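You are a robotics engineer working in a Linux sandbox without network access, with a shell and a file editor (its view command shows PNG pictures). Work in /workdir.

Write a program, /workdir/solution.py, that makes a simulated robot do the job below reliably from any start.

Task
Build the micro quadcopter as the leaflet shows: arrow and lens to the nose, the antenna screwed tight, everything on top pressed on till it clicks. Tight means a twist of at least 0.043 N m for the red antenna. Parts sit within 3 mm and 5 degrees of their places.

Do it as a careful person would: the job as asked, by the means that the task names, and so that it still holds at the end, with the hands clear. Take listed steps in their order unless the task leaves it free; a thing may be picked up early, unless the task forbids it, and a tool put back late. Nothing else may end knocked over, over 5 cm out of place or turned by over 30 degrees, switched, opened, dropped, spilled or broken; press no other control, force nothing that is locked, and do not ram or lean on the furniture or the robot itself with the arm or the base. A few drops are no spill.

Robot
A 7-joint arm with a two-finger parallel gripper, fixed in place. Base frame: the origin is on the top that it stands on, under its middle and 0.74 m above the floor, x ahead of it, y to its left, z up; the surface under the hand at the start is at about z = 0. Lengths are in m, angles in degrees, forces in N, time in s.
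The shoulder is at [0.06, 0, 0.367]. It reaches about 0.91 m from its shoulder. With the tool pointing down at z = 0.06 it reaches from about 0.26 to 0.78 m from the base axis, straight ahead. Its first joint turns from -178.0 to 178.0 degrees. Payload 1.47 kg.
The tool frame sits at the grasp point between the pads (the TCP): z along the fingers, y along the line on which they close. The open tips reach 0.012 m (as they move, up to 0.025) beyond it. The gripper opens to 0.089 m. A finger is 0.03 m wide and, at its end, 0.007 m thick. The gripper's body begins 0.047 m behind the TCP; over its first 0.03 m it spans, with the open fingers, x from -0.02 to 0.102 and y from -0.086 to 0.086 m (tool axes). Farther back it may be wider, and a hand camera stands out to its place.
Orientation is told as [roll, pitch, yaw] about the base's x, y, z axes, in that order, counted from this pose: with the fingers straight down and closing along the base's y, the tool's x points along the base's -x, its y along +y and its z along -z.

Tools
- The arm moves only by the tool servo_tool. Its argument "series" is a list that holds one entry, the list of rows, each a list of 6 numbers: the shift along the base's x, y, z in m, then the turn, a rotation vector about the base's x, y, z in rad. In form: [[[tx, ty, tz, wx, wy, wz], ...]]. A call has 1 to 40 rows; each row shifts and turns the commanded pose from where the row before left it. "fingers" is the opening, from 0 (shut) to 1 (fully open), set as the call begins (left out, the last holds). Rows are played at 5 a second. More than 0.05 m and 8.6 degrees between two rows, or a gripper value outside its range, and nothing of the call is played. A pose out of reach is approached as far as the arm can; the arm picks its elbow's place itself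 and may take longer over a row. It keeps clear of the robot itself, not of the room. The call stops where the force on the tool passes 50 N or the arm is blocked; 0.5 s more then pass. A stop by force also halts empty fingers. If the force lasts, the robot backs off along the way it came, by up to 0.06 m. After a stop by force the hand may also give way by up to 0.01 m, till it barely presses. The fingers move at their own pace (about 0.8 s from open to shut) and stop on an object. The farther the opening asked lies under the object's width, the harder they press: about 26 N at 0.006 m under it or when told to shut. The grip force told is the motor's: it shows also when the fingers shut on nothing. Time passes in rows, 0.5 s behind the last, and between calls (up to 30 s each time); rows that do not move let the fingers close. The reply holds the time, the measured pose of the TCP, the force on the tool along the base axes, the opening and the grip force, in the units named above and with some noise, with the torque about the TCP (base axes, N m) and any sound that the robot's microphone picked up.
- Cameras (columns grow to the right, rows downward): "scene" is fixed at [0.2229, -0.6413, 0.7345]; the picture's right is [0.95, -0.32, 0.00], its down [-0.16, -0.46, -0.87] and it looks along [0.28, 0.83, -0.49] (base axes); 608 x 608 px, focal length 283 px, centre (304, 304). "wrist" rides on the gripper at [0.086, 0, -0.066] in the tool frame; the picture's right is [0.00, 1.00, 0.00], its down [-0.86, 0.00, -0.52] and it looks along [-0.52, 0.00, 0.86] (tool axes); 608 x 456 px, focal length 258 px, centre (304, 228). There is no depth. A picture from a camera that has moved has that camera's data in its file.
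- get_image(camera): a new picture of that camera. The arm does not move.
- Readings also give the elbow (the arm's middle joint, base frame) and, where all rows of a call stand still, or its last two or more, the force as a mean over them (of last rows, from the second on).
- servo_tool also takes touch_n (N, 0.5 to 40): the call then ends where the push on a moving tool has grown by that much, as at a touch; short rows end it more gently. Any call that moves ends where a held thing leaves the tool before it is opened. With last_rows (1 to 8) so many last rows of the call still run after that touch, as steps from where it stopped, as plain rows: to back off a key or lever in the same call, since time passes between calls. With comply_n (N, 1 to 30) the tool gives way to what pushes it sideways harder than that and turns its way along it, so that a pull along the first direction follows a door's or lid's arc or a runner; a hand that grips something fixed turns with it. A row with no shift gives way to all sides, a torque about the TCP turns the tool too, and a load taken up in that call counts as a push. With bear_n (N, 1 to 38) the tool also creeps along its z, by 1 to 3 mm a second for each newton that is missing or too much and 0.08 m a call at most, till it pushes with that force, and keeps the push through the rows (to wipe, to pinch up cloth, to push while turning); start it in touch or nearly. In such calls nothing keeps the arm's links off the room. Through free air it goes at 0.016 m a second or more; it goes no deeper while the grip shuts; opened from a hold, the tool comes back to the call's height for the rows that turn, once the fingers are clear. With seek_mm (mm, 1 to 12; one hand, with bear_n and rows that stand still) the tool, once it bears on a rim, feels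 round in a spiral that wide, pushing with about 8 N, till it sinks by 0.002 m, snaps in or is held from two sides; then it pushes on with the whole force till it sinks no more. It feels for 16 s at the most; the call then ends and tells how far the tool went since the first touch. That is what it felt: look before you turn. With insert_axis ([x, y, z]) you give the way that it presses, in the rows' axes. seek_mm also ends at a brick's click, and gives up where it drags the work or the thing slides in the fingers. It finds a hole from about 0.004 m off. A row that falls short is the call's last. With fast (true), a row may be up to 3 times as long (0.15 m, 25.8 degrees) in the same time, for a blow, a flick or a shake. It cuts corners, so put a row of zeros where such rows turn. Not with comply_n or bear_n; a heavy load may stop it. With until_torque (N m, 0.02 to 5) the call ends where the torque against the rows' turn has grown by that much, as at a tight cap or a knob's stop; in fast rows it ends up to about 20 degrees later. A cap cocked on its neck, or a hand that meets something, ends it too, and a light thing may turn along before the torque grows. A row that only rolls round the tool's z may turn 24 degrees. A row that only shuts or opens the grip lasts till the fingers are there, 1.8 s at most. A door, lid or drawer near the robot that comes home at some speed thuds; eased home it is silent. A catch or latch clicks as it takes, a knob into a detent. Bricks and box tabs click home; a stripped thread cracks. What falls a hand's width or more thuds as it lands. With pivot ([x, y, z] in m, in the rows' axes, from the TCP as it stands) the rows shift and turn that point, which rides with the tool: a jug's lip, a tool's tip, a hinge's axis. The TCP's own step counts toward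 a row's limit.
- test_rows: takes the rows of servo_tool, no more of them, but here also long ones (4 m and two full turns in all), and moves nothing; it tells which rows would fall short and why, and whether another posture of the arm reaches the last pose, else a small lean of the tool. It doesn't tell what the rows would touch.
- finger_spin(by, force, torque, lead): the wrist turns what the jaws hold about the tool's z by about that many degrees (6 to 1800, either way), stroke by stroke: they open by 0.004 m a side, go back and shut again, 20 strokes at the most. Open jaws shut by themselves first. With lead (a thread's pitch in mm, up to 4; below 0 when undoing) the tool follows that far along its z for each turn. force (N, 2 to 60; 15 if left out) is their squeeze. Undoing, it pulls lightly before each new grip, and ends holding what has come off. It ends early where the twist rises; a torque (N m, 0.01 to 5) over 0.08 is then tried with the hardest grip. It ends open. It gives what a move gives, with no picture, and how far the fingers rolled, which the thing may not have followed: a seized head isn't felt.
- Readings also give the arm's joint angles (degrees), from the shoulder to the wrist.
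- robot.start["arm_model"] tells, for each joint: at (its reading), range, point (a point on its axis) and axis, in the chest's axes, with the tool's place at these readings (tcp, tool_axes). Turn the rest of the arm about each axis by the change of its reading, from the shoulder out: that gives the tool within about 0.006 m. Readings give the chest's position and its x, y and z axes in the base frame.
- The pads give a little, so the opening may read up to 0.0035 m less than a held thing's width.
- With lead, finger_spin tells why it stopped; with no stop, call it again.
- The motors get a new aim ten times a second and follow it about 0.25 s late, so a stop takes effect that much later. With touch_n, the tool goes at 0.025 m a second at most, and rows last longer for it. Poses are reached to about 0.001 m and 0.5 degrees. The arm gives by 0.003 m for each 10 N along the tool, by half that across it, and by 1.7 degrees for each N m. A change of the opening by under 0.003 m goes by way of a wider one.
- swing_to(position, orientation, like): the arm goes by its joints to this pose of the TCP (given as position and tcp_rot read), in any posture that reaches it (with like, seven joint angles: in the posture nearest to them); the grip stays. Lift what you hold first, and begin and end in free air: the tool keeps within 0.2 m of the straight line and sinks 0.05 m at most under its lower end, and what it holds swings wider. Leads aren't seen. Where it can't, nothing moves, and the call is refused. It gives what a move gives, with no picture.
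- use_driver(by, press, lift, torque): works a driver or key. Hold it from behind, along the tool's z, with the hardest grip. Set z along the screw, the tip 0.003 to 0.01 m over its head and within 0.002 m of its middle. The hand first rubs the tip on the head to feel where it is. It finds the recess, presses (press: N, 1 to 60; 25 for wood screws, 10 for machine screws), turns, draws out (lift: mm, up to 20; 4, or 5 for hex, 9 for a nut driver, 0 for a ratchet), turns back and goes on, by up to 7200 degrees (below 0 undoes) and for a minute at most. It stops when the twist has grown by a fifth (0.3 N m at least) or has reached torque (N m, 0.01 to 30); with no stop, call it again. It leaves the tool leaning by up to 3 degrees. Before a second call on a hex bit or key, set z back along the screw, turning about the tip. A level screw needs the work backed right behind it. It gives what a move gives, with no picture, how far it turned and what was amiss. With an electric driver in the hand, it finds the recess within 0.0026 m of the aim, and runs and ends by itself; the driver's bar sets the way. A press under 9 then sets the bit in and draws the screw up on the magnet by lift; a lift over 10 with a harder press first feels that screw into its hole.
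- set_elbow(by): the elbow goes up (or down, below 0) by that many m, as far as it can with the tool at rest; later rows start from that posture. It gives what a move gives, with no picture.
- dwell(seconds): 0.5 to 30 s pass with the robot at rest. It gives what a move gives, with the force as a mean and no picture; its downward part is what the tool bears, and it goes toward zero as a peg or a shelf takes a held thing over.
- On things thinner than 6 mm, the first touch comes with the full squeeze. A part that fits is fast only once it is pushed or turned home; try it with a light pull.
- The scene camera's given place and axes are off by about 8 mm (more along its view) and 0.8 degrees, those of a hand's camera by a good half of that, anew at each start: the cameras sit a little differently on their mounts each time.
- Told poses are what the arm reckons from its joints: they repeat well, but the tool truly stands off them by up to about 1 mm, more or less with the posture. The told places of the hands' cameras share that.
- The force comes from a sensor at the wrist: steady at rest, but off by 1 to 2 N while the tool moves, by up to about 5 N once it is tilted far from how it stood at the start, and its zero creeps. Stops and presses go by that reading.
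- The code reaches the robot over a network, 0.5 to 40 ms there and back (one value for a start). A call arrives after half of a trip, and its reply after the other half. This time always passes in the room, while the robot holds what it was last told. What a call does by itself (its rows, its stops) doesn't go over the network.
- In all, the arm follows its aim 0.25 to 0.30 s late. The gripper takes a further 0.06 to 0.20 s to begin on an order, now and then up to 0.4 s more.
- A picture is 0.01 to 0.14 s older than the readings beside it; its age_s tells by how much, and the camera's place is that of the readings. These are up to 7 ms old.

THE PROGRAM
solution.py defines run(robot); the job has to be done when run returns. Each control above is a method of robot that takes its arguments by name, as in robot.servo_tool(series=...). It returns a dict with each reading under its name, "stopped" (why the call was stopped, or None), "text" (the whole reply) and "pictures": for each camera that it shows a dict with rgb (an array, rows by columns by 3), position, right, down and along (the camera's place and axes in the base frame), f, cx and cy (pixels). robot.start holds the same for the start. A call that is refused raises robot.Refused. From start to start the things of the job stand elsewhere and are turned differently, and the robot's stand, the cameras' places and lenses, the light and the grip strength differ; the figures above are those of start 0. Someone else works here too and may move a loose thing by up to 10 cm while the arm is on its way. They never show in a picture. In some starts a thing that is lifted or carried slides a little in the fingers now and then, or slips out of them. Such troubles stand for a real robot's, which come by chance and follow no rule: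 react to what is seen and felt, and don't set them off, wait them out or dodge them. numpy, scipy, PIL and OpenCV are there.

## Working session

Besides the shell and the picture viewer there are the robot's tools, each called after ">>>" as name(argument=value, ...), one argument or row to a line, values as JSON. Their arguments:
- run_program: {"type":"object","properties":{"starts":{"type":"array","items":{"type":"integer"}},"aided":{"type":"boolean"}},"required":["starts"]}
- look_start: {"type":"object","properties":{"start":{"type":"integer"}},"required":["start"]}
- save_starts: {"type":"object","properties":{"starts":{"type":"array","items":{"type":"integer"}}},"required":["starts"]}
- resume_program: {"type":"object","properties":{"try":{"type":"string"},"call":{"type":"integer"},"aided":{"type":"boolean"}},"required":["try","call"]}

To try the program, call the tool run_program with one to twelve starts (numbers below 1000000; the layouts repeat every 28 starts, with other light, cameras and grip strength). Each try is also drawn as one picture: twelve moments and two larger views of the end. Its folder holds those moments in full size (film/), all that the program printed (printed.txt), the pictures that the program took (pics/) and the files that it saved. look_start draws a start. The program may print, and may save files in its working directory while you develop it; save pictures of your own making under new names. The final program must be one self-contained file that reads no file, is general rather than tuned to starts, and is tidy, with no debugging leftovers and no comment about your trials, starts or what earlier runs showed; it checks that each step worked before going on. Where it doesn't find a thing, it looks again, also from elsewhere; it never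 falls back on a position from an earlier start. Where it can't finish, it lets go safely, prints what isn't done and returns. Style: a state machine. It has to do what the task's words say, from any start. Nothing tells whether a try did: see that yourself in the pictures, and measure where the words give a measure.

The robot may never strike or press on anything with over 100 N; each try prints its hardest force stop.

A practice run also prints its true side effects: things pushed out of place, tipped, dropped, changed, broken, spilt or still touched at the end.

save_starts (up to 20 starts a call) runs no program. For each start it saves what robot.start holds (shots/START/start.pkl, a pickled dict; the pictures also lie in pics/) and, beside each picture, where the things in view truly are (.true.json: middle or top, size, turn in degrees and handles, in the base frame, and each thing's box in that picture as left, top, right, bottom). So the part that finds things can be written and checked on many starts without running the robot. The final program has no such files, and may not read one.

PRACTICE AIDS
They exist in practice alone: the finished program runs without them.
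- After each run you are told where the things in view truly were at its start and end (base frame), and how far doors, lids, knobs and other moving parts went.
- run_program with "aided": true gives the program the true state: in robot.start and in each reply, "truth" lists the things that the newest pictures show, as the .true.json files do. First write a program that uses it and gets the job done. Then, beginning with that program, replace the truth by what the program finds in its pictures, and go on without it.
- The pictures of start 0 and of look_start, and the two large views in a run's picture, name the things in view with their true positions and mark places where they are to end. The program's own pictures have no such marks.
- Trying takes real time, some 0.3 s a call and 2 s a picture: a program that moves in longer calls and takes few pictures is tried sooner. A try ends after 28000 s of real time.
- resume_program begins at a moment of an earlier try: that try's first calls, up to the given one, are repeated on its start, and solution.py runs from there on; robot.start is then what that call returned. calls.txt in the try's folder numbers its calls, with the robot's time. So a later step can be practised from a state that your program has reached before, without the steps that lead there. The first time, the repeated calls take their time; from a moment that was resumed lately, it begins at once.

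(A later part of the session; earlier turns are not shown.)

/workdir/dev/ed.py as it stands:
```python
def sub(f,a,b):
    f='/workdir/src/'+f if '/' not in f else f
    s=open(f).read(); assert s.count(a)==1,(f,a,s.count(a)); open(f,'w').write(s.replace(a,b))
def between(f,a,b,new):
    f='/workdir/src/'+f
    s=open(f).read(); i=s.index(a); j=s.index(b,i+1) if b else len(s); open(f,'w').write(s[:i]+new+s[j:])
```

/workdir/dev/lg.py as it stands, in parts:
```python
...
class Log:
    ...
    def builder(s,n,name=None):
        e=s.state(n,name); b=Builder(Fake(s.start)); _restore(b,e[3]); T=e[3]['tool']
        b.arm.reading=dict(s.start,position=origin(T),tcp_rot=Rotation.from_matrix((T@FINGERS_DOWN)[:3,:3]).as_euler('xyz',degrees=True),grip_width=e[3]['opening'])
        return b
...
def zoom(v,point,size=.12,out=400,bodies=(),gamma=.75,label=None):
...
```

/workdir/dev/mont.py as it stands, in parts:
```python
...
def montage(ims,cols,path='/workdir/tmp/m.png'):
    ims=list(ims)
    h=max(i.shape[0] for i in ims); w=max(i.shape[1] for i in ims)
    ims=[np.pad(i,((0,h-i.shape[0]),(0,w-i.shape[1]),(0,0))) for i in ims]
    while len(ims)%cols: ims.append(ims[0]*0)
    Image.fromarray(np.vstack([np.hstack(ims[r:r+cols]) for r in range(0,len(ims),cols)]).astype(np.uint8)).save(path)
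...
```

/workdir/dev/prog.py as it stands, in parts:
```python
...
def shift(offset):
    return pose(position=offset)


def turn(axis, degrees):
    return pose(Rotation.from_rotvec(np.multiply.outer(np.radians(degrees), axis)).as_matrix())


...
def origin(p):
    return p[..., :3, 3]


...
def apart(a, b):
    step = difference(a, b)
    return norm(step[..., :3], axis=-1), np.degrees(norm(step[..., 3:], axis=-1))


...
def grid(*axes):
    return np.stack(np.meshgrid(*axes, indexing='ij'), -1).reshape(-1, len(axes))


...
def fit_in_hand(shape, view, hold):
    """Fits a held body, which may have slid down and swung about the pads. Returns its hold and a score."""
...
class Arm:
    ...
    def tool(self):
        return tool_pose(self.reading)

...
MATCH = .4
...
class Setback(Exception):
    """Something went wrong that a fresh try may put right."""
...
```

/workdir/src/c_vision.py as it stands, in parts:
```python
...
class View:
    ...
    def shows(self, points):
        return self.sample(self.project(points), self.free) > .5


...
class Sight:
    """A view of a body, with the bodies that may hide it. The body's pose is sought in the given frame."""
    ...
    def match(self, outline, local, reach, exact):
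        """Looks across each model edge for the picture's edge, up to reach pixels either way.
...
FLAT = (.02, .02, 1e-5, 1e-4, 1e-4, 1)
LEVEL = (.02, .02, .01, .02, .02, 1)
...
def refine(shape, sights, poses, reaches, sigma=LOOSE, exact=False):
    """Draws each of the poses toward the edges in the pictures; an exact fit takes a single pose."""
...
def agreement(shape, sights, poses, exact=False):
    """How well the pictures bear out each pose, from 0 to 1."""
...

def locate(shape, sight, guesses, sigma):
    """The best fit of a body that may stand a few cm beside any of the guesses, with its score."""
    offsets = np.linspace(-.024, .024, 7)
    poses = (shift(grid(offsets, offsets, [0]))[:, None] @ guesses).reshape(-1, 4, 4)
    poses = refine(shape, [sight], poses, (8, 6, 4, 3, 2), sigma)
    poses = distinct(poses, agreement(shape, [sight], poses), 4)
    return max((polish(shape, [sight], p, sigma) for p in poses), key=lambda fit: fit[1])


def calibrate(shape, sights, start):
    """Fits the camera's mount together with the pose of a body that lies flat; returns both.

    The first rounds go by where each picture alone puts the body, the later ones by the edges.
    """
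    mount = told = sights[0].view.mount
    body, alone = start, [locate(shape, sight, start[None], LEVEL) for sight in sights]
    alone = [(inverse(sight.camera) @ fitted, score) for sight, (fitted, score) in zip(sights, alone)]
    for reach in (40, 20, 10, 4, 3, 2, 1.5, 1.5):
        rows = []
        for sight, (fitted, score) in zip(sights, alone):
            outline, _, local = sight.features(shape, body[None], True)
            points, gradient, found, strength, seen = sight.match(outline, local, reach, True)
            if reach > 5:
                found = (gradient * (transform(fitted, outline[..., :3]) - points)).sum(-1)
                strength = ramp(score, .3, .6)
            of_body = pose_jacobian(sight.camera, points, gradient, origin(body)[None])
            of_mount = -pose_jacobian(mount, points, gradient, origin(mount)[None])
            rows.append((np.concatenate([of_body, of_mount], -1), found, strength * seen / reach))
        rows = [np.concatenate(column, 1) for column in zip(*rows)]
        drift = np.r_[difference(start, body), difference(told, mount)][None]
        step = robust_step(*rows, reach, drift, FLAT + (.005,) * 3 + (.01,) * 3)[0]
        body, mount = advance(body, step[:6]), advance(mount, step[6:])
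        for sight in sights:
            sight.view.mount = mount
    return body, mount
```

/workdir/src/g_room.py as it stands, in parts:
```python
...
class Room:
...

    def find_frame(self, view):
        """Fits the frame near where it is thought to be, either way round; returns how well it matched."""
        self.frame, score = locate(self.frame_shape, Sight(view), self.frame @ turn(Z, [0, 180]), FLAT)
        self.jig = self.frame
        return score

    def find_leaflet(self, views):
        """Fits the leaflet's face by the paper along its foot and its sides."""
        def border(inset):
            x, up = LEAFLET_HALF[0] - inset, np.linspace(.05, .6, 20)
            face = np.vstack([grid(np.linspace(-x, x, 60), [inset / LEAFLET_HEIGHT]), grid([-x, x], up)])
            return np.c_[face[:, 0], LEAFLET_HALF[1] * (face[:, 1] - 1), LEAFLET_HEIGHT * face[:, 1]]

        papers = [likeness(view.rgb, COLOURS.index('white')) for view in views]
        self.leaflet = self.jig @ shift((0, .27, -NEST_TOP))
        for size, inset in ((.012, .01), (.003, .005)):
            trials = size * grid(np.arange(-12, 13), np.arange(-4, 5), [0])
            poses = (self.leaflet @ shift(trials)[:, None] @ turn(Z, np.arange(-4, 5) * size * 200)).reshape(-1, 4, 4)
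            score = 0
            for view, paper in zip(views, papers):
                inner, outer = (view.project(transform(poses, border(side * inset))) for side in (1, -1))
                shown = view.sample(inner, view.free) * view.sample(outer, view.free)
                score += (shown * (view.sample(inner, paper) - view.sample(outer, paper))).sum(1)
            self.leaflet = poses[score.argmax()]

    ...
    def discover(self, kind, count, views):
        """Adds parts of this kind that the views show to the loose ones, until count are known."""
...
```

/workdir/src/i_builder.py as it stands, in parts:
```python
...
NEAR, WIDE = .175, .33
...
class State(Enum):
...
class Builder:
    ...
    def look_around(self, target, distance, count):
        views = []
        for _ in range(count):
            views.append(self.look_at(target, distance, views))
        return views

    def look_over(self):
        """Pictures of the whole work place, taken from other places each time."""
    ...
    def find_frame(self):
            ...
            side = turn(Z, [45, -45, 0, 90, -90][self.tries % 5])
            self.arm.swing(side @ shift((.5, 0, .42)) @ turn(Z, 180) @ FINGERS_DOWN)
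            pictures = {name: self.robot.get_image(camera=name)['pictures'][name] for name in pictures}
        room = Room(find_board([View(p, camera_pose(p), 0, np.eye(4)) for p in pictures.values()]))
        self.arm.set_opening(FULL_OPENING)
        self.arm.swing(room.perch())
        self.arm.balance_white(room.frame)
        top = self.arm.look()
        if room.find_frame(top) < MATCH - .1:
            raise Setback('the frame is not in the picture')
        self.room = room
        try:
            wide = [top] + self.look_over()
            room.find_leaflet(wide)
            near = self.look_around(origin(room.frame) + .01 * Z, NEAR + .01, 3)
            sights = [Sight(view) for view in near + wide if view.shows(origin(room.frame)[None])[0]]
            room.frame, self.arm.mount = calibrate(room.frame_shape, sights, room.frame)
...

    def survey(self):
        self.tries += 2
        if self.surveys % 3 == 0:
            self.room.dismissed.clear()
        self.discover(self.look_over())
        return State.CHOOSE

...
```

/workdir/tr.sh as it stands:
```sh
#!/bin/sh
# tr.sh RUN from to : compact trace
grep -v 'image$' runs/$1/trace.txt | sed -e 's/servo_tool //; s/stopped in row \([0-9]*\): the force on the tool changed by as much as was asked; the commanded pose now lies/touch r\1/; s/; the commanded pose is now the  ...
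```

```bash
cd /workdir && python - <<'EOF'
import sys; sys.path.insert(0,'dev')
from ed import *
between('g_room.py','    def find_frame(self, view):','    def find_leaflet','''    def find_frame(self, view):
        """Fits the frame near where it is thought to be; returns how well it matched."""
        self.frame, score = locate(self.frame_shape, Sight(view), self.frame, FLAT)
        self.jig = self.frame
        return score

    def fit_frame(self, near, wide):
        """Fits the frame, either way round, and the camera's mount. Returns the mount and the worst near match."""
        sights = [Sight(view) for view in near + wide if view.shows(origin(self.frame)[None])[0]]
        self.jig, mount = calibrate(self.frame_shape, sights, self.frame)
        for view in near + wide:
            view.mount = mount
        fits = [(frame, min(agreement(self.frame_shape, [Sight(view)], frame[None], True)[0] for view in near))
                for frame in self.jig @ turn(Z, [0, 180])]
        self.frame, score = max(fits, key=lambda fit: fit[1])
        return mount, score

''')
sub('c_vision.py','''def locate(shape, sight, guesses, sigma):
    """The best fit of a body that may stand a few cm beside any of the guesses, with its score."""
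    offsets = np.linspace(-.024, .024, 7)
    poses = (shift(grid(offsets, offsets, [0]))[:, None] @ guesses).reshape(-1, 4, 4)
    poses = refine(shape, [sight], poses, (8, 6, 4, 3, 2), sigma)
''','''def locate(shape, sight, guess, sigma):
    """The best fit of a body that may stand a few cm beside the guess, with its score."""
    offsets = np.linspace(-.032, .032, 9)
    poses = refine(shape, [sight], shift(grid(offsets, offsets, [0])) @ guess, (8, 6, 4, 3, 2), sigma)
''')
sub('c_vision.py','locate(shape, sight, start[None], LEVEL)','locate(shape, sight, start, LEVEL)')
between('i_builder.py','        if room.find_frame(top) <','    def survey(self)','''        if room.find_frame(top) < MATCH / 2:
            raise Setback('the frame is not in the picture')
        self.room = room
        try:
            wide = [top] + self.look_over()
            room.find_leaflet(wide)
            near = self.look_around(origin(room.frame) + .01 * Z, NEAR + .01, 3)
            mount, score = room.fit_frame(near, wide)
            if score < MATCH:
                raise Setback('the pictures of the frame disagree')
        except Setback:
            self.room = None
            raise
        self.arm.mount, self.tries = mount, 0
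        room.find_leaflet(wide)
        self.discover(wide + near[:1])
        return State.CHOOSE

''')
EOF
./mk.sh; ./tr.sh 020_start3 28 75 230
```

```text
== choose #28 t=32.2 tries=0 built=0 
== inspect #28 t=32.2 tries=0 built=0 flight controller (616.0,144.9,18.0) tilt 0.0 yaw 93.0 score 0.65
  #30 t=53.0 13 {fingers: 1.0} p=[0.6157,0.1443,0.106] rot=[0.3,0.1,164.9] F=[0.1,0.6,0.3] w=0.0889 g=0.1 j=[16,38,-1,103,0,40,29]
  #33 t=57.3 18 {fingers: 1.0} p=[0.6168,0.1469,0.1033] rot=[0.1,-0.2,-74.7] F=[0.1,0.4,0.0] w=0.0889 g=0.0 j=[-5,41,23,102,-22,42,-76]
== grip #34 t=57.3 tries=0 built=0 flight controller (615.9,145.1,18.0) tilt 0.0 yaw 93.1 score 0.71
  grip_for 0.2s direct=True w=32.6 open=39.6 lean=0 slant=0 heading=-11 at=[-0. -0. 26.]
  #35 t=59.5 1 {fingers: 0.445} p=[0.6169,0.1468,0.1035] rot=[0.2,-0.2,-74.7] F=[0.2,0.5,0.1] w=0.0398 g=0.0 j=[-5,41,22,102,-22,42,-76]
  #37 t=63.1 15 p=[0.6153,0.1466,0.0844] rot=[-0.1,0.1,-176.7] F=[0.6,0.6,0.3] w=0.0398 g=0.1 j=[12,40,2,103,-2,37,13]
  confirm True (615.8,145.0,18.0) tilt 0.0 yaw 93.0
  #40 t=65.5 9 {touch_n: 4} p=[0.6151,0.1459,0.0555] rot=[0.0,0.0,-177.1] F=[0.4,0.6,0.8] w=0.0398 g=0.1 j=[13,44,2,102,-3,34,14] STOP touch r8 on the rows line,as far along as the tool got
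  #41 t=66.3 1 {fingers: 0.445} p=[0.615,0.1457,0.0555] rot=[-0.1,0.0,-177.1] F=[0.8,0.8,1.0] w=0.0398 g=0.1 j=[13,44,2,102,-3,34,14]
  #42 t=67.4 3 p=[0.6154,0.1446,0.0836] rot=[-0.1,0.0,-177.1] F=[-0.3,0.6,-0.1] w=0.0398 g=0.1 j=[12,40,2,103,-2,37,13]
  !! grip: the fingers missed the flight controller
== choose #42 t=67.4 tries=1 built=0 flight controller (615.8,145.0,18.0) tilt 0.0 yaw 93.0 score 0.71
== inspect #42 t=67.4 tries=1 built=0 flight controller (615.8,145.0,18.0) tilt 0.0 yaw 93.0 score 0.71
  #44 t=68.7 3 {fingers: 1.0} p=[0.6161,0.1434,0.1048] rot=[-0.1,-0.1,-180.0] F=[0.0,0.4,0.2] w=0.0889 g=0.1 j=[13,38,2,103,-2,40,15]
  #47 t=73.0 18 {fingers: 1.0} p=[0.6178,0.1452,0.1044] rot=[0.1,0.0,-59.7] F=[0.2,0.5,0.2] w=0.0889 g=0.0 j=[-8,42,25,101,-25,43,-90]
== grip #48 t=73.0 tries=1 built=0 flight controller (594.3,123.1,18.0) tilt 0.0 yaw 93.4 score 0.68
  grip_for 0.9s direct=True w=32.6 open=39.6 lean=0 slant=0 heading=-10 at=[-0. -0. 26.]
  #49 t=75.6 1 {fingers: 0.445} p=[0.6177,0.1452,0.1044] rot=[0.1,0.0,-59.7] F=[0.2,0.6,0.5] w=0.0402 g=0.2 j=[-8,42,25,101,-25,43,-90]
  #51 t=79.8 17 p=[0.5948,0.1217,0.0844] rot=[0.1,0.0,-176.4] F=[0.5,0.5,0.1] w=0.0402 g=0.1 j=[11,36,2,110,-3,34,11]
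  confirm True (594.4,123.0,18.0) tilt 0.0 yaw 93.7
  #54 t=82.3 9 {touch_n: 4} p=[0.5945,0.1225,0.0436] rot=[0.1,0.0,-176.3] F=[0.2,0.7,0.5] w=0.0402 g=0.0 j=[11,42,2,108,-3,30,11]
  #55 t=83.5 1 {fingers: 0.0} p=[0.5947,0.1226,0.0438] rot=[0.1,0.1,-176.3] F=[0.4,0.7,0.9] w=0.0328 g=27.6 j=[11,42,2,108,-3,30,11]
  #56 t=85.0 5 p=[0.5943,0.1217,0.0837] rot=[0.1,0.0,-176.3] F=[0.4,0.6,0.1] w=0.0328 g=28.2 j=[11,36,2,110,-3,34,11]
  hold moved 0.60 turned 0.7 score 0.47 part (594.4,121.9,58.4) tilt 0.5 yaw 93.4
== seat #57 t=85.0 tries=1 built=0 flight controller (594.4,123.0,18.0) tilt 0.0 yaw 93.7 score 0.68
  #59 t=89.7 19 p=[0.4992,0.1727,0.0836] rot=[0.2,-0.4,-44.8] F=[-0.1,0.6,0.0] w=0.032 g=28.2 j=[-9,31,29,127,-31,29,-91]
  hold moved 3.51 turned 0.2 score 0.49 part (499.1,172.7,54.8) tilt 0.1 yaw -135.3
== seat #60 t=89.7 tries=2 built=0 flight controller (594.4,123.0,18.0) tilt 0.0 yaw 93.7 score 0.68
  #62 t=91.0 3 p=[0.4992,0.1729,0.0869] rot=[0.3,-0.4,-44.3] F=[0.1,0.6,-0.2] w=0.032 g=27.9 j=[-10,30,30,127,-31,30,-92]
  hold moved 0.05 turned 0.2 score 0.49 part (499.1,173.0,58.1) tilt 0.2 yaw -134.9
  frame (498.4,173.3,26.0) tilt 0.0 yaw -135.1
  #64 t=92.4 3 {touch_n: 3} p=[0.4988,0.1732,0.0777] rot=[0.3,-0.4,-44.3] F=[0.1,0.4,0.4] w=0.032 g=27.4 j=[-9,32,28,127,-32,28,-91]
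  #65 t=95.0 10 {touch_n: 3} p=[0.4987,0.1728,0.0672] rot=[0.1,-0.6,-44.8] F=[0.2,0.5,0.2] w=0.032 g=27.9 j=[-8,33,27,126,-33,27,-90]
  #66 t=95.7 1 p=[0.4984,0.1728,0.067] rot=[0.1,-0.6,-44.7] F=[0.1,0.4,0.0] w=0.032 g=28.2 j=[-8,33,27,126,-33,27,-90]
  #67 t=96.5 1 p=[0.4987,0.1725,0.0662] rot=[0.1,-0.6,-44.7] F=[-0.3,0.7,1.5] w=0.032 g=28.0 j=[-7,33,27,126,-34,27,-90]
  #68 t=97.2 1 p=[0.4988,0.1725,0.0662] rot=[0.0,-0.6,-44.7] F=[-0.6,0.2,3.1] w=0.032 g=27.4 j=[-7,33,27,126,-34,27,-90]
  #69 t=98.0 1 p=[0.4989,0.1726,0.0662] rot=[0.0,-0.6,-44.7] F=[-1.5,0.0,5.5] w=0.032 g=28.3 j=[-7,33,27,126,-34,27,-90]
  #70 t=98.8 1 p=[0.499,0.1727,0.0662] rot=[0.0,-0.6,-44.7] F=[-1.5,0.0,5.6] w=0.032 g=28.0 j=[-7,33,27,126,-34,27,-90]
  #71 t=99.5 1 p=[0.499,0.1727,0.0662] rot=[0.0,-0.6,-44.7] F=[-0.6,-0.1,6.9] w=0.032 g=28.5 j=[-7,33,27,126,-34,27,-90]
  #72 t=100.3 1 p=[0.499,0.1727,0.0662] rot=[0.0,-0.6,-44.7] F=[-1.3,0.8,9.0] w=0.032 g=28.3 j=[-7,33,27,126,-34,27,-90]
  #73 t=101.0 1 p=[0.499,0.1727,0.0662] rot=[0.1,-0.6,-44.7] F=[-1.3,0.9,9.0] w=0.032 g=27.7 j=[-7,33,27,126,-34,27,-90]
  #74 t=101.8 1 p=[0.499,0.1727,0.0662] rot=[0.1,-0.6,-44.7] F=[-2.4,0.7,11.6] w=0.032 g=28.0 j=[-7,33,27,126,-34,27,-90]
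  #75 t=102.5 1 p=[0.4987,0.1723,0.0663] rot=[0.2,-0.5,-44.7] F=[-0.5,2.3,0.8] w=0.032 g=28.2 j=[-8,33,27,126,-34,27,-90]
  pressed clicked=False height 0.5
```

```bash
cd /workdir && grep -n '!!\|HEARD\|^==' runs/020_start7/trace.txt | sed -e 's/servo_tool.*HEARD/HEARD/' | cut -c1-170 | tail -95
```

```text
150:== choose #122 t=161.3 tries=0 built=3 
151:== inspect #122 t=161.3 tries=0 built=3 battery (666.2,168.2,18.0) tilt 0.0 yaw 177.1 score 0.59
160:== grip #134 t=180.3 tries=0 built=3 battery (666.5,168.0,18.0) tilt 0.0 yaw 176.6 score 0.63
171:== seat #143 t=190.6 tries=0 built=3 battery (666.6,168.0,18.0) tilt 0.0 yaw 176.3 score 0.63
179:  #150 t=201.7 HEARD snap
180:  #151 t=202.4 HEARD pop
184:== check #153 t=205.3 tries=0 built=3 battery (474.3,229.2,56.8) tilt 0.1 yaw 0.0 score 0.63
187:== choose #154 t=205.3 tries=0 built=4 
188:== refasten #154 t=205.3 tries=0 built=4 
203:  #172 t=227.1 HEARD snap
208:== choose #175 t=230.3 tries=0 built=4 cover (474.7,229.5,37.0) tilt 0.0 yaw -179.8 score 0.69
209:== inspect #175 t=230.3 tries=0 built=4 antenna (397.1,330.5,18.0) tilt 0.0 yaw -99.6 score 0.62
214:== grip #181 t=236.8 tries=0 built=4 antenna (397.7,330.8,18.0) tilt 0.0 yaw 97.1 score 0.72
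226:== seat #191 t=248.1 tries=0 built=4 antenna (397.7,330.8,18.0) tilt 0.0 yaw 102.8 score 0.72
233:== screw #196 t=252.8 tries=0 built=4 antenna (397.7,330.8,18.0) tilt 0.0 yaw 102.8 score 0.72
242:== check #204 t=379.3 tries=0 built=4 antenna (474.7,276.8,47.0) tilt 0.2 yaw 90.0 score 0.72
245:== choose #205 t=379.3 tries=0 built=5 
246:== inspect #205 t=379.3 tries=0 built=5 duct (317.9,332.6,18.0) tilt 0.0 yaw 95.8 score 0.62
255:== grip #217 t=401.6 tries=0 built=5 duct (318.6,332.5,18.7) tilt 0.2 yaw 96.6 score 0.66
266:== seat #226 t=412.2 tries=0 built=5 duct (318.4,332.4,18.0) tilt 0.0 yaw 96.7 score 0.66
273:  #232 t=425.5 HEARD snap
278:== check #235 t=428.8 tries=0 built=5 duct (424.8,187.9,38.2) tilt 0.3 yaw -119.8 score 0.66
281:== choose #236 t=428.8 tries=0 built=6 
282:== inspect #236 t=428.8 tries=0 built=6 duct (316.9,165.6,20.0) tilt 0.7 yaw 72.9 score 0.58
291:== grip #248 t=451.2 tries=0 built=6 duct (316.4,165.7,18.7) tilt 0.1 yaw 73.4 score 0.65
302:== seat #257 t=462.3 tries=0 built=6 duct (316.3,165.6,18.0) tilt 0.0 yaw 73.7 score 0.65
308:  #262 t=473.0 HEARD snap
313:== check #265 t=476.8 tries=0 built=6 duct (425.2,271.6,38.1) tilt 0.1 yaw -0.1 score 0.65
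316:== choose #266 t=476.8 tries=0 built=7 
317:== inspect #266 t=476.8 tries=0 built=7 duct (424.9,67.4,11.7) tilt 21.3 yaw -100.9 score 0.52
326:== grip #278 t=497.2 tries=0 built=7 duct (424.6,66.8,10.6) tilt 20.1 yaw -6.2 score 0.56
337:== seat #287 t=507.6 tries=0 built=7 duct (424.6,66.9,10.6) tilt 20.2 yaw -6.2 score 0.56
344:  #293 t=517.0 HEARD snap
349:== check #296 t=520.3 tries=0 built=7 duct (524.7,188.2,38.4) tilt 0.1 yaw 0.3 score 0.56
352:== choose #297 t=520.3 tries=0 built=8 
353:== inspect #297 t=520.3 tries=0 built=8 duct (-27.9,285.7,-6.8) tilt 135.8 yaw 119.0 score 0.49
358:  !! inspect: the duct is not where it was seen
359:== choose #303 t=534.6 tries=1 built=8 duct (-27.9,285.7,-6.8) tilt 135.8 yaw 119.0 score 0.49
360:== survey #303 t=534.6 tries=1 built=8 
361:  !! straighten [38.5, 49.6, 61.3, 136.3, -56.2, 57.7, -64.2] vs [ 105.   23.    0.  141.    0.   36. -104.]
380:== choose #321 t=561.4 tries=3 built=8 
381:== inspect #321 t=561.4 tries=3 built=8 duct (304.4,47.0,31.6) tilt 153.2 yaw -42.8 score 0.32
390:== grip #333 t=592.0 tries=3 built=8 duct (307.8,49.8,0.9) tilt 0.2 yaw 7.1 score 0.52
402:== seat #343 t=606.3 tries=3 built=8 duct (307.7,49.9,0.7) tilt 0.2 yaw 7.3 score 0.52
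410:  #350 t=618.2 HEARD snap
415:== check #353 t=621.8 tries=3 built=8 duct (524.5,272.5,37.9) tilt 0.3 yaw 0.1 score 0.52
418:== choose #354 t=621.8 tries=0 built=9 
419:== inspect #354 t=621.8 tries=0 built=9 orange propeller (800.1,257.3,0.1) tilt 0.0 yaw -78.6 score 0.81
424:== grip #360 t=629.2 tries=0 built=9 orange propeller (800.5,256.7,0.1) tilt 0.0 yaw 101.2 score 0.71
436:== seat #370 t=643.3 tries=0 built=9 orange propeller (800.4,256.5,0.1) tilt 0.0 yaw 101.5 score 0.71
437:  #372 t=648.9 HEARD thud
438:  !! seat: the orange propeller slipped out of the fingers
439:== find_fallen #372 t=648.9 tries=1 built=9 orange propeller (560.4,214.0,149.0) tilt 13.3 yaw 38.6 score 0.71
450:== choose #379 t=657.9 tries=1 built=9 
451:== inspect #379 t=657.9 tries=1 built=9 orange propeller (761.2,363.4,18.1) tilt 0.0 yaw 113.0 score 0.80
456:== grip #385 t=667.4 tries=1 built=9 orange propeller (761.6,362.6,18.1) tilt 0.0 yaw -66.9 score 0.72
467:== seat #394 t=678.9 tries=1 built=9 orange propeller (761.5,362.6,18.1) tilt 0.0 yaw -66.9 score 0.72
478:  #404 t=690.1 HEARD snap
483:== check #407 t=693.4 tries=1 built=9 orange propeller (424.5,187.7,50.4) tilt 0.1 yaw 0.2 score 0.72
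486:== choose #408 t=693.4 tries=0 built=10 
487:== inspect #408 t=693.4 tries=0 built=10 green propeller (497.0,346.1,18.1) tilt 0.0 yaw 114.6 score 0.84
492:== grip #414 t=702.9 tries=0 built=10 green propeller (496.6,345.7,18.1) tilt 0.0 yaw -65.5 score 0.76
503:== seat #423 t=712.5 tries=0 built=10 green propeller (496.5,345.8,18.1) tilt 0.0 yaw -65.6 score 0.76
512:  #431 t=722.5 HEARD snap
517:== check #434 t=725.7 tries=0 built=10 green propeller (424.9,272.1,51.2) tilt 0.2 yaw 0.1 score 0.76
520:== choose #435 t=725.7 tries=0 built=11 
521:== inspect #435 t=725.7 tries=0 built=11 green propeller (516.7,73.3,0.1) tilt 0.0 yaw 165.6 score 0.79
526:== grip #441 t=735.2 tries=0 built=11 green propeller (516.3,73.0,0.1) tilt 0.0 yaw -14.4 score 0.68
536:  !! grip: the fingers missed the green propeller
537:== choose #450 t=749.7 tries=1 built=11 green propeller (516.3,73.1,0.1) tilt 0.0 yaw -14.2 score 0.68
538:== inspect #450 t=749.7 tries=1 built=11 green propeller (516.3,73.1,0.1) tilt 0.0 yaw -14.2 score 0.68
543:== grip #456 t=756.1 tries=1 built=11 green propeller (520.7,71.3,0.1) tilt 0.0 yaw 166.4 score 0.67
554:  !! measure_hold: the green propeller is not in the fingers as it should be
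555:  !! grip: the green propeller is not in the fingers as it should be
556:== set_down #466 t=766.1 tries=2 built=11 green propeller (520.7,71.4,0.1) tilt 0.0 yaw 166.4 score 0.67
563:== inspect #472 t=774.5 tries=3 built=11 green propeller (655.2,129.1,20.3) tilt 0.8 yaw -99.2 score 0.67
568:== grip #478 t=780.1 tries=3 built=11 green propeller (655.7,129.3,18.1) tilt 0.0 yaw 81.8 score 0.77
579:== seat #487 t=792.8 tries=3 built=11 green propeller (655.7,129.3,18.1) tilt 0.0 yaw 81.9 score 0.77
588:  #495 t=802.1 HEARD snap
593:== check #498 t=805.3 tries=3 built=11 green propeller (524.2,188.0,51.5) tilt 0.2 yaw 0.1 score 0.77
596:== choose #499 t=805.3 tries=0 built=12 
597:== inspect #499 t=805.3 tries=0 built=12 orange propeller (604.6,229.3,24.5) tilt 90.1 yaw 96.4 score 0.56
602:== grip #505 t=812.2 tries=0 built=12 orange propeller (605.0,229.3,24.5) tilt 90.8 yaw 95.3 score 0.56
613:== set_down #514 t=822.4 tries=0 built=12 orange propeller (605.0,229.2,24.3) tilt 91.8 yaw 94.9 score 0.56
621:== inspect #521 t=836.4 tries=1 built=12 orange propeller (632.2,127.3,27.9) tilt 34.2 yaw -38.8 score 0.56
622:  !! straighten [-62.0, 84.3, 60.0, 125.6, -10.0, -15.0, -74.3] vs [ -21.   44.   22.  116.  114.   39. -154.]
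627:  !! straighten [-130.6, -51.6, 135.1, 95.9, 44.4, 51.9, -28.7] vs [13. 40. -0. 99. -0. 41. -2.]
632:== grip #533 t=861.0 tries=1 built=12 orange propeller (631.2,125.2,18.1) tilt 0.0 yaw -36.6 score 0.78
635:  !! straighten [-123.9, -59.3, 123.7, 94.5, 56.9, 59.1, 85.8] vs [ 13.  40.   0.  98.   0.  41. 118.]
646:== seat #545 t=878.6 tries=1 built=12 orange propeller (631.2,125.3,18.1) tilt 0.0 yaw -36.7 score 0.78
650:== seat #548 t=880.9 tries=2 built=12 orange propeller (631.2,125.3,18.1) tilt 0.0 yaw -36.7 score 0.78
659:  #556 t=888.3 HEARD snap
664:== check #559 t=891.9 tries=2 built=12 orange propeller (524.1,271.4,51.1) tilt 0.2 yaw 0.1 score 0.78
667:== choose #560 t=891.9 tries=0 built=13 
668:== finish #560 t=891.9 tries=0 built=13 
```

```bash
cd /workdir && ./tr.sh 020_start7 143 175 200; echo ...; ./tr.sh 020_start7 441 472 200; echo ...;  ./tr.sh 020_start7 505 560 220
```

```text
== seat #143 t=190.6 tries=0 built=3 battery (666.6,168.0,18.0) tilt 0.0 yaw 176.3 score 0.63
  #145 t=196.9 28 p=[0.473,0.2302,0.1076] rot=[-0.4,0.3,90.3] F=[-0.2,-0.1,0.0] w=0.0169 g=27.7 j=[43,24,-13,128,10,29,112]
  hold moved 0.38 turned 0.9 score 0.63 part (472.8,229.5,74.8) tilt 0.1 yaw 0.8
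  frame (474.7,229.5,26.0) tilt 0.0 yaw 0.2
  #147 t=198.3 3 {touch_n: 3} p=[0.4744,0.2295,0.0974] rot=[-0.4,0.3,89.9] F=[0.1,0.0,-0.1] w=0.0169 g=27.6 j=[43,25,-13,128,11,28,112]
  #148 t=200.2 7 {touch_n: 3} p=[0.4748,0.23,0.0911] rot=[-0.4,0.3,89.4] F=[0.0,0.4,0.4] w=0.0169 g=28.2 j=[43,26,-13,127,11,27,112]
  #149 t=201.0 1 p=[0.4747,0.2299,0.091] rot=[-0.4,0.3,89.4] F=[0.0,0.6,0.2] w=0.0169 g=28.0 j=[43,26,-13,127,11,27,112]
  #150 t=201.7 1 p=[0.4745,0.2302,0.0897] rot=[-0.3,0.2,89.4] F=[-0.1,1.6,-0.7] w=0.0169 g=27.8 j=[41,26,-11,127,10,27,113] HEARD snap
  #151 t=202.4 1 p=[0.4745,0.23,0.0896] rot=[-0.4,0.5,89.5] F=[-0.7,2.1,0.1] w=0.0169 g=28.0 j=[41,26,-11,127,10,27,113] HEARD pop
  pressed clicked=True height 0.3
  #152 t=203.9 1 {fingers: 0.265} p=[0.4743,0.2299,0.0895] rot=[-0.4,0.5,89.4] F=[-0.1,0.1,0.4] w=0.0239 g=0.0 j=[41,26,-11,127,10,27,113]
  #153 t=205.3 4 p=[0.4734,0.2297,0.1287] rot=[-0.4,0.5,89.5] F=[0.2,0.0,0.2] w=0.0239 g=0.0 j=[42,20,-13,128,7,32,115]
== check #153 t=205.3 tries=0 built=3 battery (474.3,229.2,56.8) tilt 0.1 yaw 0.0 score 0.63
  on_seat True clicked=True score 0.81 off (-0.1,-0.1,-0.1) tilt 0.1 yaw -0.2
== choose #154 t=205.3 tries=0 built=4 
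== refasten #154 t=205.3 tries=0 built=4 
  #155 t=206.6 1 {fingers: 0.367} p=[0.4736,0.2297,0.1288] rot=[-0.4,0.5,89.5] F=[-0.1,-0.1,0.4] w=0.0328 g=0.1 j=[42,20,-13,128,7,32,115]
  #157 t=212.2 25 p=[0.473,0.2294,0.1291] rot=[0.3,0.0,-90.1] F=[-0.3,0.1,0.4] w=0.0328 g=0.0 j=[10,21,19,128,-13,32,-52]
  #159 t=214.3 8 {touch_n: 4} p=[0.4741,0.229,0.0891] rot=[0.3,0.0,-90.2] F=[0.0,-0.2,0.4] w=0.0328 g=0.0 j=[12,27,16,127,-16,27,-49]
  #160 t=215.4 1 {fingers: 0.0} p=[0.4745,0.2292,0.0892] rot=[0.0,0.5,-89.9] F=[0.8,0.8,0.5] w=0.0172 g=28.7 j=[11,27,17,127,-16,27,-50]
  #161 t=216.2 1 p=[0.4745,0.2291,0.0892] rot=[0.0,0.5,-89.9] F=[0.9,1.0,0.6] w=0.0172 g=27.5 j=[11,27,17,127,-16,27,-50]
  #162 t=216.9 1 p=[0.4745,0.2293,0.0891] rot=[-0.1,0.4,-89.9] F=[0.0,0.5,2.9] w=0.0169 g=28.2 j=[11,27,17,127,-16,27,-50]
  #163 t=217.7 1 p=[0.4746,0.2293,0.0891] rot=[-0.1,0.3,-89.9] F=[-1.0,-0.3,5.3] w=0.0169 g=27.6 j=[11,27,17,127,-16,28,-50]
  #164 t=218.4 1 p=[0.4746,0.2292,0.0891] rot=[-0.1,0.4,-89.9] F=[0.3,0.5,0.9] w=0.0169 g=28.1 j=[11,27,17,127,-16,27,-50]
  pressed clicked=False height -0.1
  #165 t=219.6 1 {fingers: 0.367} p=[0.4745,0.2292,0.089] rot=[-0.1,0.4,-89.9] F=[-0.3,-0.1,0.3] w=0.0328 g=0.1 j=[11,27,17,127,-16,27,-50]
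  #166 t=220.9 4 p=[0.474,0.2288,0.129] rot=[-0.1,0.4,-89.9] F=[0.3,0.0,0.2] w=0.0328 g=0.1 j=[9,21,20,128,-12,33,-52]
  #167 t=222.1 1 {fingers: 0.612} p=[0.4742,0.2289,0.1292] rot=[-0.1,0.4,-89.9] F=[-0.1,-0.1,0.2] w=0.0541 g=0.1 j=[9,21,20,128,-12,33,-52]
  #169 t=223.3 3 p=[0.4748,0.2297,0.108] rot=[-0.1,0.4,-89.9] F=[-0.1,-0.4,0.4] w=0.0541 g=0.0 j=[10,24,18,127,-14,30,-51]
  #171 t=225.4 8 {touch_n: 4} p=[0.4743,0.2294,0.0678] rot=[-0.1,0.4,-89.9] F=[0.0,0.0,0.4] w=0.0541 g=0.0 j=[12,30,16,127,-18,25,-48]
  #172 t=227.1 1 {fingers: 0.0} p=[0.4745,0.2293,0.0682] rot=[-0.1,0.0,-89.9] F=[-0.1,-0.1,0.4] w=0.0385 g=27.5 j=[12,30,15,126,-18,25,-48] HEARD snap
  #173 t=227.9 1 p=[0.4745,0.2293,0.0682] rot=[-0.1,0.0,-89.9] F=[0.0,0.0,0.4] w=0.0385 g=27.4 j=[12,30,15,126,-18,25,-48]
  pressed clicked=True height 0.0
  #174 t=229.0 1 {fingers: 0.612} p=[0.4745,0.2293,0.0681] rot=[-0.1,0.0,-89.9] F=[0.1,0.2,0.2] w=0.0543 g=0.0 j=[12,30,15,126,-18,25,-48]
  #175 t=230.3 4 p=[0.4742,0.2293,0.1086] rot=[0.0,0.0,-89.9] F=[-0.2,0.0,0.2] w=0.0543 g=0.1 j=[10,24,18,128,-15,30,-50]
== choose #175 t=230.3 tries=0 built=4 cover (474.7,229.5,37.0) tilt 0.0 yaw -179.8 score 0.69
== inspect #175 t=230.3 tries=0 built=4 antenna (397.1,330.5,18.0) tilt 0.0 yaw -99.6 score 0.62
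...
== grip #441 t=735.2 tries=0 built=11 green propeller (516.3,73.0,0.1) tilt 0.0 yaw -14.4 score 0.68
  grip_for 0.7s direct=True w=11.4 open=22.4 lean=10 slant=10 heading=67 at=[ 0.  -1.9 34. ]
  #442 t=737.6 1 {fingers: 0.252} p=[0.5166,0.0727,0.0779] rot=[-0.2,0.1,104.9] F=[0.1,-0.1,0.8] w=0.0221 g=0.0 j=[31,28,-20,129,22,26,68]
  #444 t=742.8 23 p=[0.5156,0.0699,0.0737] rot=[0.0,-9.7,-104.4] F=[0.3,0.0,0.9] w=0.0221 g=0.0 j=[9,28,2,126,-19,32,-48]
  confirm True (516.3,73.1,0.1) tilt 0.0 yaw -14.2
  #447 t=745.0 8 {touch_n: 4} p=[0.5164,0.0705,0.034] rot=[0.1,-9.7,-104.5] F=[0.4,-0.1,0.9] w=0.0221 g=0.0 j=[10,35,0,124,-20,27,-46]
  #448 t=746.4 1 {fingers: 0.0} p=[0.5179,0.0714,0.0373] rot=[0.3,-9.5,-104.0] F=[0.4,0.5,7.7] w=0.0 g=22.1 j=[10,34,1,124,-20,27,-47]
  #449 t=748.1 1 {fingers: 0.252} p=[0.5178,0.0713,0.0373] rot=[0.2,-9.5,-104.0] F=[0.3,0.1,0.9] w=0.0221 g=0.0 j=[10,34,1,124,-20,27,-47]
  #450 t=749.7 5 p=[0.5155,0.0708,0.0739] rot=[0.0,-10.1,-104.0] F=[0.3,-0.2,0.9] w=0.0221 g=0.2 j=[9,29,2,125,-19,32,-48]
  !! grip: the fingers missed the green propeller
== choose #450 t=749.7 tries=1 built=11 green propeller (516.3,73.1,0.1) tilt 0.0 yaw -14.2 score 0.68
== inspect #450 t=749.7 tries=1 built=11 green propeller (516.3,73.1,0.1) tilt 0.0 yaw -14.2 score 0.68
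  #452 t=751.9 8 {fingers: 1.0} p=[0.5161,0.0731,0.079] rot=[-0.3,-0.1,-134.9] F=[0.0,0.0,0.9] w=0.0889 g=0.0 j=[5,26,4,130,-4,24,-33]
  #455 t=756.1 18 {fingers: 1.0} p=[0.5182,0.0718,0.0777] rot=[0.0,-0.2,104.9] F=[0.1,0.1,0.8] w=0.0889 g=0.0 j=[30,28,-19,129,21,26,69]
== grip #456 t=756.1 tries=1 built=11 green propeller (520.7,71.3,0.1) tilt 0.0 yaw 166.4 score 0.67
  grip_for 0.9s direct=True w=11.4 open=27.4 lean=10 slant=10 heading=-82 at=[-1.   1.7 34. ]
  #457 t=758.9 1 {fingers: 0.308} p=[0.5182,0.0719,0.0778] rot=[0.0,-0.2,105.0] F=[0.0,-0.2,1.0] w=0.0276 g=0.0 j=[30,28,-19,129,21,26,68]
  #459 t=760.4 4 p=[0.5214,0.0689,0.0735] rot=[0.1,10.0,106.2] F=[0.2,0.2,0.9] w=0.0276 g=0.0 j=[42,32,-28,129,11,23,80]
  confirm True (520.7,71.4,0.1) tilt 0.0 yaw 166.4
  #462 t=762.7 8 {touch_n: 4} p=[0.5222,0.0686,0.0339] rot=[0.1,9.9,106.2] F=[0.0,-0.2,1.0] w=0.0276 g=0.1 j=[38,38,-24,127,14,18,79]
  #463 t=763.4 1 {touch_n: 4} p=[0.522,0.0695,0.0338] rot=[0.1,9.9,106.2] F=[-0.1,-0.1,0.8] w=0.0276 g=0.1 j=[38,38,-24,127,14,18,79]
  #464 t=764.6 1 {fingers: 0.0} p=[0.5219,0.0695,0.0338] rot=[0.1,9.9,106.7] F=[0.1,-0.1,0.8] w=0.0117 g=27.9 j=[38,38,-24,128,14,18,79]
  #465 t=766.1 5 p=[0.521,0.0695,0.0742] rot=[0.1,9.9,106.7] F=[0.3,-0.1,0.7] w=0.0117 g=28.2 j=[42,31,-28,129,11,23,80]
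  !! measure_hold: the green propeller is not in the fingers as it should be
  !! grip: the green propeller is not in the fingers as it should be
== set_down #466 t=766.1 tries=2 built=11 green propeller (520.7,71.4,0.1) tilt 0.0 yaw 166.4 score 0.67
  #468 t=770.4 17 p=[0.6582,0.1302,0.0767] rot=[0.1,10.2,-158.9] F=[-0.5,-1.0,0.1] w=0.0117 g=27.6 j=[7,43,5,103,-4,24,-7]
  hold moved 0.86 turned 1.0 score 0.35 part (655.8,129.1,42.5) tilt 0.7 yaw -99.2
  #470 t=772.2 6 {touch_n: 3} p=[0.6577,0.1303,0.0545] rot=[0.2,10.1,-158.9] F=[-0.4,-0.1,0.9] w=0.0117 g=27.8 j=[8,46,4,102,-4,22,-7]
  #471 t=773.1 1 {fingers: 0.286} p=[0.6573,0.1302,0.0544] rot=[0.2,9.9,-158.9] F=[-0.4,0.0,0.9] w=0.0255 g=0.1 j=[8,46,4,102,-4,22,-7]
  #472 t=774.5 4 p=[0.6573,0.1307,0.0942] rot=[0.2,9.9,-158.9] F=[-0.1,-0.1,0.5] w=0.0255 g=0.1 j=[7,41,5,103,-4,26,-7]
== inspect #472 t=774.5 tries=3 built=11 green propeller (655.2,129.1,20.3) tilt 0.8 yaw -99.2 score 0.67
...
== grip #505 t=812.2 tries=0 built=12 orange propeller (605.0,229.3,24.5) tilt 90.8 yaw 95.3 score 0.56
  grip_for 0.2s direct=False w=49.2 open=65.2 lean=3 slant=90 heading=162 at=[  0.  -19.7  13.6]
  #506 t=813.9 1 {fingers: 0.733} p=[0.5979,0.2279,0.0964] rot=[0.2,0.1,-60.0] F=[0.3,-0.3,0.6] w=0.0647 g=0.0 j=[1,44,25,99,-26,43,-81]
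  #508 t=816.6 11 p=[0.5906,0.2313,0.0839] rot=[-2.7,-0.8,5.4] F=[0.0,-0.4,0.6] w=0.0647 g=0.0 j=[-5,48,34,99,-40,46,-136]
  confirm True (605.0,229.2,24.3) tilt 91.8 yaw 94.9
  #511 t=819.2 9 {touch_n: 4} p=[0.5903,0.2295,0.0429] rot=[-5.1,-1.4,5.0] F=[0.1,-0.2,0.5] w=0.0647 g=0.0 j=[-2,52,30,97,-44,44,-132]
  #512 t=820.9 1 {fingers: 0.0} p=[0.591,0.2289,0.0441] rot=[-5.0,-1.7,5.0] F=[-0.2,-0.7,1.2] w=0.0481 g=27.9 j=[-2,52,30,97,-44,43,-132]
  #513 t=822.4 5 p=[0.5905,0.231,0.0832] rot=[-5.0,-1.7,5.0] F=[0.3,-0.3,0.8] w=0.0481 g=27.5 j=[-3,48,33,99,-42,47,-133]
  hold moved 3.60 turned 12.6 score 0.49 part (604.7,231.3,66.9) tilt 97.7 yaw 104.7
== set_down #514 t=822.4 tries=0 built=12 orange propeller (605.0,229.2,24.3) tilt 91.8 yaw 94.9 score 0.56
  #516 t=830.8 35 p=[0.6288,0.1204,0.0731] rot=[-20.9,60.6,-155.3] F=[-2.0,0.2,0.8] w=0.0481 g=27.2 j=[-61,87,59,125,-10,-16,-76]
  hold moved 0.36 turned 0.7 score 0.65 part (632.6,128.4,53.4) tilt 34.1 yaw -38.8
  #518 t=832.6 6 {touch_n: 3} p=[0.6283,0.1205,0.0509] rot=[-20.9,60.4,-155.3] F=[-2.3,0.2,0.6] w=0.0481 g=27.3 j=[-61,90,58,123,-12,-16,-78]
  #519 t=834.0 4 {touch_n: 2} p=[0.6284,0.1193,0.0476] rot=[-20.9,60.5,-155.2] F=[-2.1,0.1,0.6] w=0.0481 g=27.5 j=[-61,90,58,123,-12,-16,-78]
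  #520 t=834.9 1 {fingers: 0.711} p=[0.6284,0.1193,0.0476] rot=[-20.9,60.5,-155.2] F=[-2.1,0.0,0.6] w=0.0637 g=0.1 j=[-61,90,58,123,-12,-16,-78]
  #521 t=836.4 5 p=[0.6333,0.114,0.0865] rot=[-20.9,60.4,-155.3] F=[-2.0,0.1,0.6] w=0.0637 g=0.1 j=[-62,84,60,126,-10,-15,-74]
== inspect #521 t=836.4 tries=1 built=12 orange propeller (632.2,127.3,27.9) tilt 34.2 yaw -38.8 score 0.56
  !! straighten [-62.0,84.3,60.0,125.6,-10.0,-15.0,-74.3] vs [ -21.   44.   22.  116.  114.   39. -154.]
  #523 t=841.3 21 p=[0.4745,0.2307,0.3405] rot=[-0.1,-0.1,-121.3] F=[0.2,-0.4,0.7] w=0.0637 g=0.2 j=[-91,-1,119,114,1,66,-30]
  #524 t=844.4 swing_to p=[0.4744,0.2304,0.3405] rot=[0.0,0.1,-151.1] F=[0.2,-0.6,0.6] w=0.0637 g=0.1 j=[-88,-1,117,114,1,65,0]
  #526 t=848.4 15 {fingers: 1.0} p=[0.6347,0.1298,0.1055] rot=[0.2,0.0,-164.9] F=[-0.1,-0.5,1.2] w=0.0884 g=0.0 j=[-131,-52,135,96,44,52,-29]
  !! straighten [-130.6,-51.6,135.1,95.9,44.4,51.9,-28.7] vs [13. 40. -0. 99. -0. 41. -2.]
  #529 t=852.1 15 p=[0.4741,0.2298,0.3395] rot=[0.1,0.1,-120.8] F=[0.2,-0.4,0.6] w=0.0884 g=0.0 j=[-90,0,119,115,0,65,-30]
  #530 t=855.2 swing_to p=[0.4746,0.2308,0.3403] rot=[-0.2,0.3,-150.7] F=[0.2,-0.4,0.5] w=0.0884 g=0.0 j=[-88,-1,117,114,1,65,-1]
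  #532 t=861.0 26 {fingers: 1.0} p=[0.6363,0.1292,0.1047] rot=[0.1,-0.2,74.7] F=[0.0,-0.5,0.5] w=0.0884 g=0.1 j=[-124,-59,124,94,57,59,86]
== grip #533 t=861.0 tries=1 built=12 orange propeller (631.2,125.2,18.1) tilt 0.0 yaw -36.6 score 0.78
  grip_for 0.2s direct=True w=11.4 open=27.4 lean=0 slant=0 heading=-49 at=[ 0.   0.  28.4]
  #534 t=863.0 1 {fingers: 0.308} p=[0.636,0.1295,0.1047] rot=[0.1,-0.3,74.7] F=[0.1,-0.2,1.0] w=0.0276 g=0.0 j=[-124,-59,124,94,57,59,86]
  !! straighten [-123.9,-59.3,123.7,94.5,56.9,59.1,85.8] vs [ 13.  40.   0.  98.   0.  41. 118.]
  #536 t=866.6 15 p=[0.4745,0.2303,0.3395] rot=[0.2,-0.3,119.0] F=[0.3,-0.7,0.6] w=0.0276 g=0.0 j=[-68,-22,88,113,23,70,72]
  #537 t=869.2 swing_to p=[0.4742,0.2306,0.3404] rot=[0.1,-0.1,-151.0] F=[-0.1,-0.5,0.6] w=0.0276 g=0.0 j=[16,0,14,114,0,66,0]
  #539 t=873.6 19 p=[0.6316,0.1251,0.0862] rot=[-0.2,0.1,143.5] F=[0.3,-0.7,0.9] w=0.0276 g=0.1 j=[11,42,1,100,-1,38,50]
  confirm True (631.2,125.3,18.1) tilt 0.0 yaw -36.7
  #542 t=875.9 8 {touch_n: 4} p=[0.6314,0.1248,0.046] rot=[-0.2,0.1,143.5] F=[-0.1,-0.2,0.6] w=0.0276 g=0.1 j=[11,47,1,99,-1,35,50]
  #543 t=877.0 1 {fingers: 0.0} p=[0.6313,0.1248,0.046] rot=[-0.2,0.1,143.5] F=[0.2,-0.2,0.8] w=0.012 g=28.1 j=[11,47,1,99,-1,35,50]
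  #544 t=878.6 5 p=[0.6312,0.1248,0.086] rot=[-0.2,0.1,143.5] F=[0.2,-0.3,0.9] w=0.012 g=27.9 j=[11,42,1,100,-1,38,50]
  hold moved 0.70 turned 0.6 score 0.45 part (630.4,125.4,58.4) tilt 0.1 yaw -37.3
== seat #545 t=878.6 tries=1 built=12 orange propeller (631.2,125.3,18.1) tilt 0.0 yaw -36.7 score 0.78
  #547 t=880.9 8 p=[0.5254,0.2726,0.0981] rot=[-0.1,0.0,-179.2] F=[0.1,-0.4,0.6] w=0.0117 g=28.0 j=[21,34,10,112,-10,35,36]
  hold moved 0.28 turned 9.8 score 0.43 part (524.3,272.3,70.5) tilt 0.2 yaw -9.8
== seat #548 t=880.9 tries=2 built=12 orange propeller (631.2,125.3,18.1) tilt 0.0 yaw -36.7 score 0.78
  #550 t=882.4 4 p=[0.5258,0.2727,0.0979] rot=[0.0,0.0,-169.5] F=[-0.2,-0.3,0.9] w=0.0117 g=27.8 j=[19,34,12,112,-12,35,28]
  hold moved 0.40 turned 0.4 score 0.46 part (524.4,272.0,70.2) tilt 0.6 yaw 0.1
  frame (474.6,230.2,26.0) tilt 0.0 yaw 0.1
  #552 t=883.8 3 {touch_n: 3} p=[0.5259,0.2731,0.0882] rot=[-0.5,0.0,-169.5] F=[0.2,-0.2,0.8] w=0.0117 g=27.7 j=[19,35,12,112,-11,34,28]
  #553 t=886.1 8 {touch_n: 3} p=[0.5259,0.2724,0.0806] rot=[-0.5,-0.4,-169.5] F=[0.1,-0.2,0.9] w=0.0117 g=28.5 j=[19,37,12,111,-12,34,27]
  #554 t=886.8 1 p=[0.5258,0.2726,0.0797] rot=[-0.5,-0.4,-169.5] F=[0.0,-0.5,1.4] w=0.0117 g=28.5 j=[19,37,12,111,-12,34,27]
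  #555 t=887.6 1 p=[0.5259,0.2725,0.0798] rot=[-0.5,-0.4,-169.5] F=[0.1,-0.5,1.1] w=0.0117 g=27.9 j=[19,37,12,111,-12,34,27]
  #556 t=888.3 1 p=[0.5257,0.2719,0.0788] rot=[-0.5,-0.4,-169.6] F=[-0.1,-0.9,0.5] w=0.0117 g=27.8 j=[19,37,12,111,-12,33,27] HEARD snap
  #557 t=889.1 1 p=[0.5257,0.2719,0.0788] rot=[-0.5,-0.4,-169.5] F=[0.1,-0.6,0.9] w=0.0117 g=28.1 j=[19,37,12,111,-12,33,27]
  pressed clicked=True height -0.2
  #558 t=890.5 1 {fingers: 0.207} p=[0.5257,0.2719,0.0787] rot=[-0.5,-0.4,-169.5] F=[0.1,-0.4,0.7] w=0.0179 g=0.1 j=[19,37,12,111,-12,33,27]
  #559 t=891.9 4 p=[0.5254,0.272,0.1187] rot=[-0.5,-0.4,-169.6] F=[0.5,-0.4,0.6] w=0.0179 g=0.2 j=[18,32,13,112,-10,38,26]
== check #559 t=891.9 tries=2 built=12 orange propeller (524.1,271.4,51.1) tilt 0.2 yaw 0.1 score 0.78
  on_seat True clicked=True score 0.67 off (0.1,-0.1,0.6) tilt 0.4 yaw -0.6
== choose #560 t=891.9 tries=0 built=13 
== finish #560 t=891.9 tries=0 built=13 
```

```bash
cd /workdir && cat > tmp/d7.py <<'EOF'
import sys; sys.path.insert(0,'/workdir/dev')
from lg import *
L=Log('020_start7'); b=L.builder(466,'set_down'); sh=b.item.kind.shape; ims=[]
for n in (466,469):
    v=L.view(n); h,s=fit_in_hand(sh,v,b.hold); print(s,apart(h,b.hold))
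    c=origin(v.tool@b.hold)
    ims+=[zoom(v,c,.08,400),zoom(v,c,.08,400,[(sh,v.tool@b.hold)]),zoom(v,c,.08,400,[(sh,v.tool@h)])]
montage(ims,3)
EOF
python tmp/d7.py; head -5 runs/020_start7/calls.txt | cut -c1-300
```

```text
0.17883820164941477 (np.float64(0.0007234810056318124), np.float64(0.4949394421459714))
0.35194031090382205 (np.float64(0.0008596169651870869), np.float64(1.007204037003466))
1 1.2 s servo_tool
2 4.3 s swing_to
3 4.3 s get_image
4 4.3 s get_image
5 5.0 s test_rows
```

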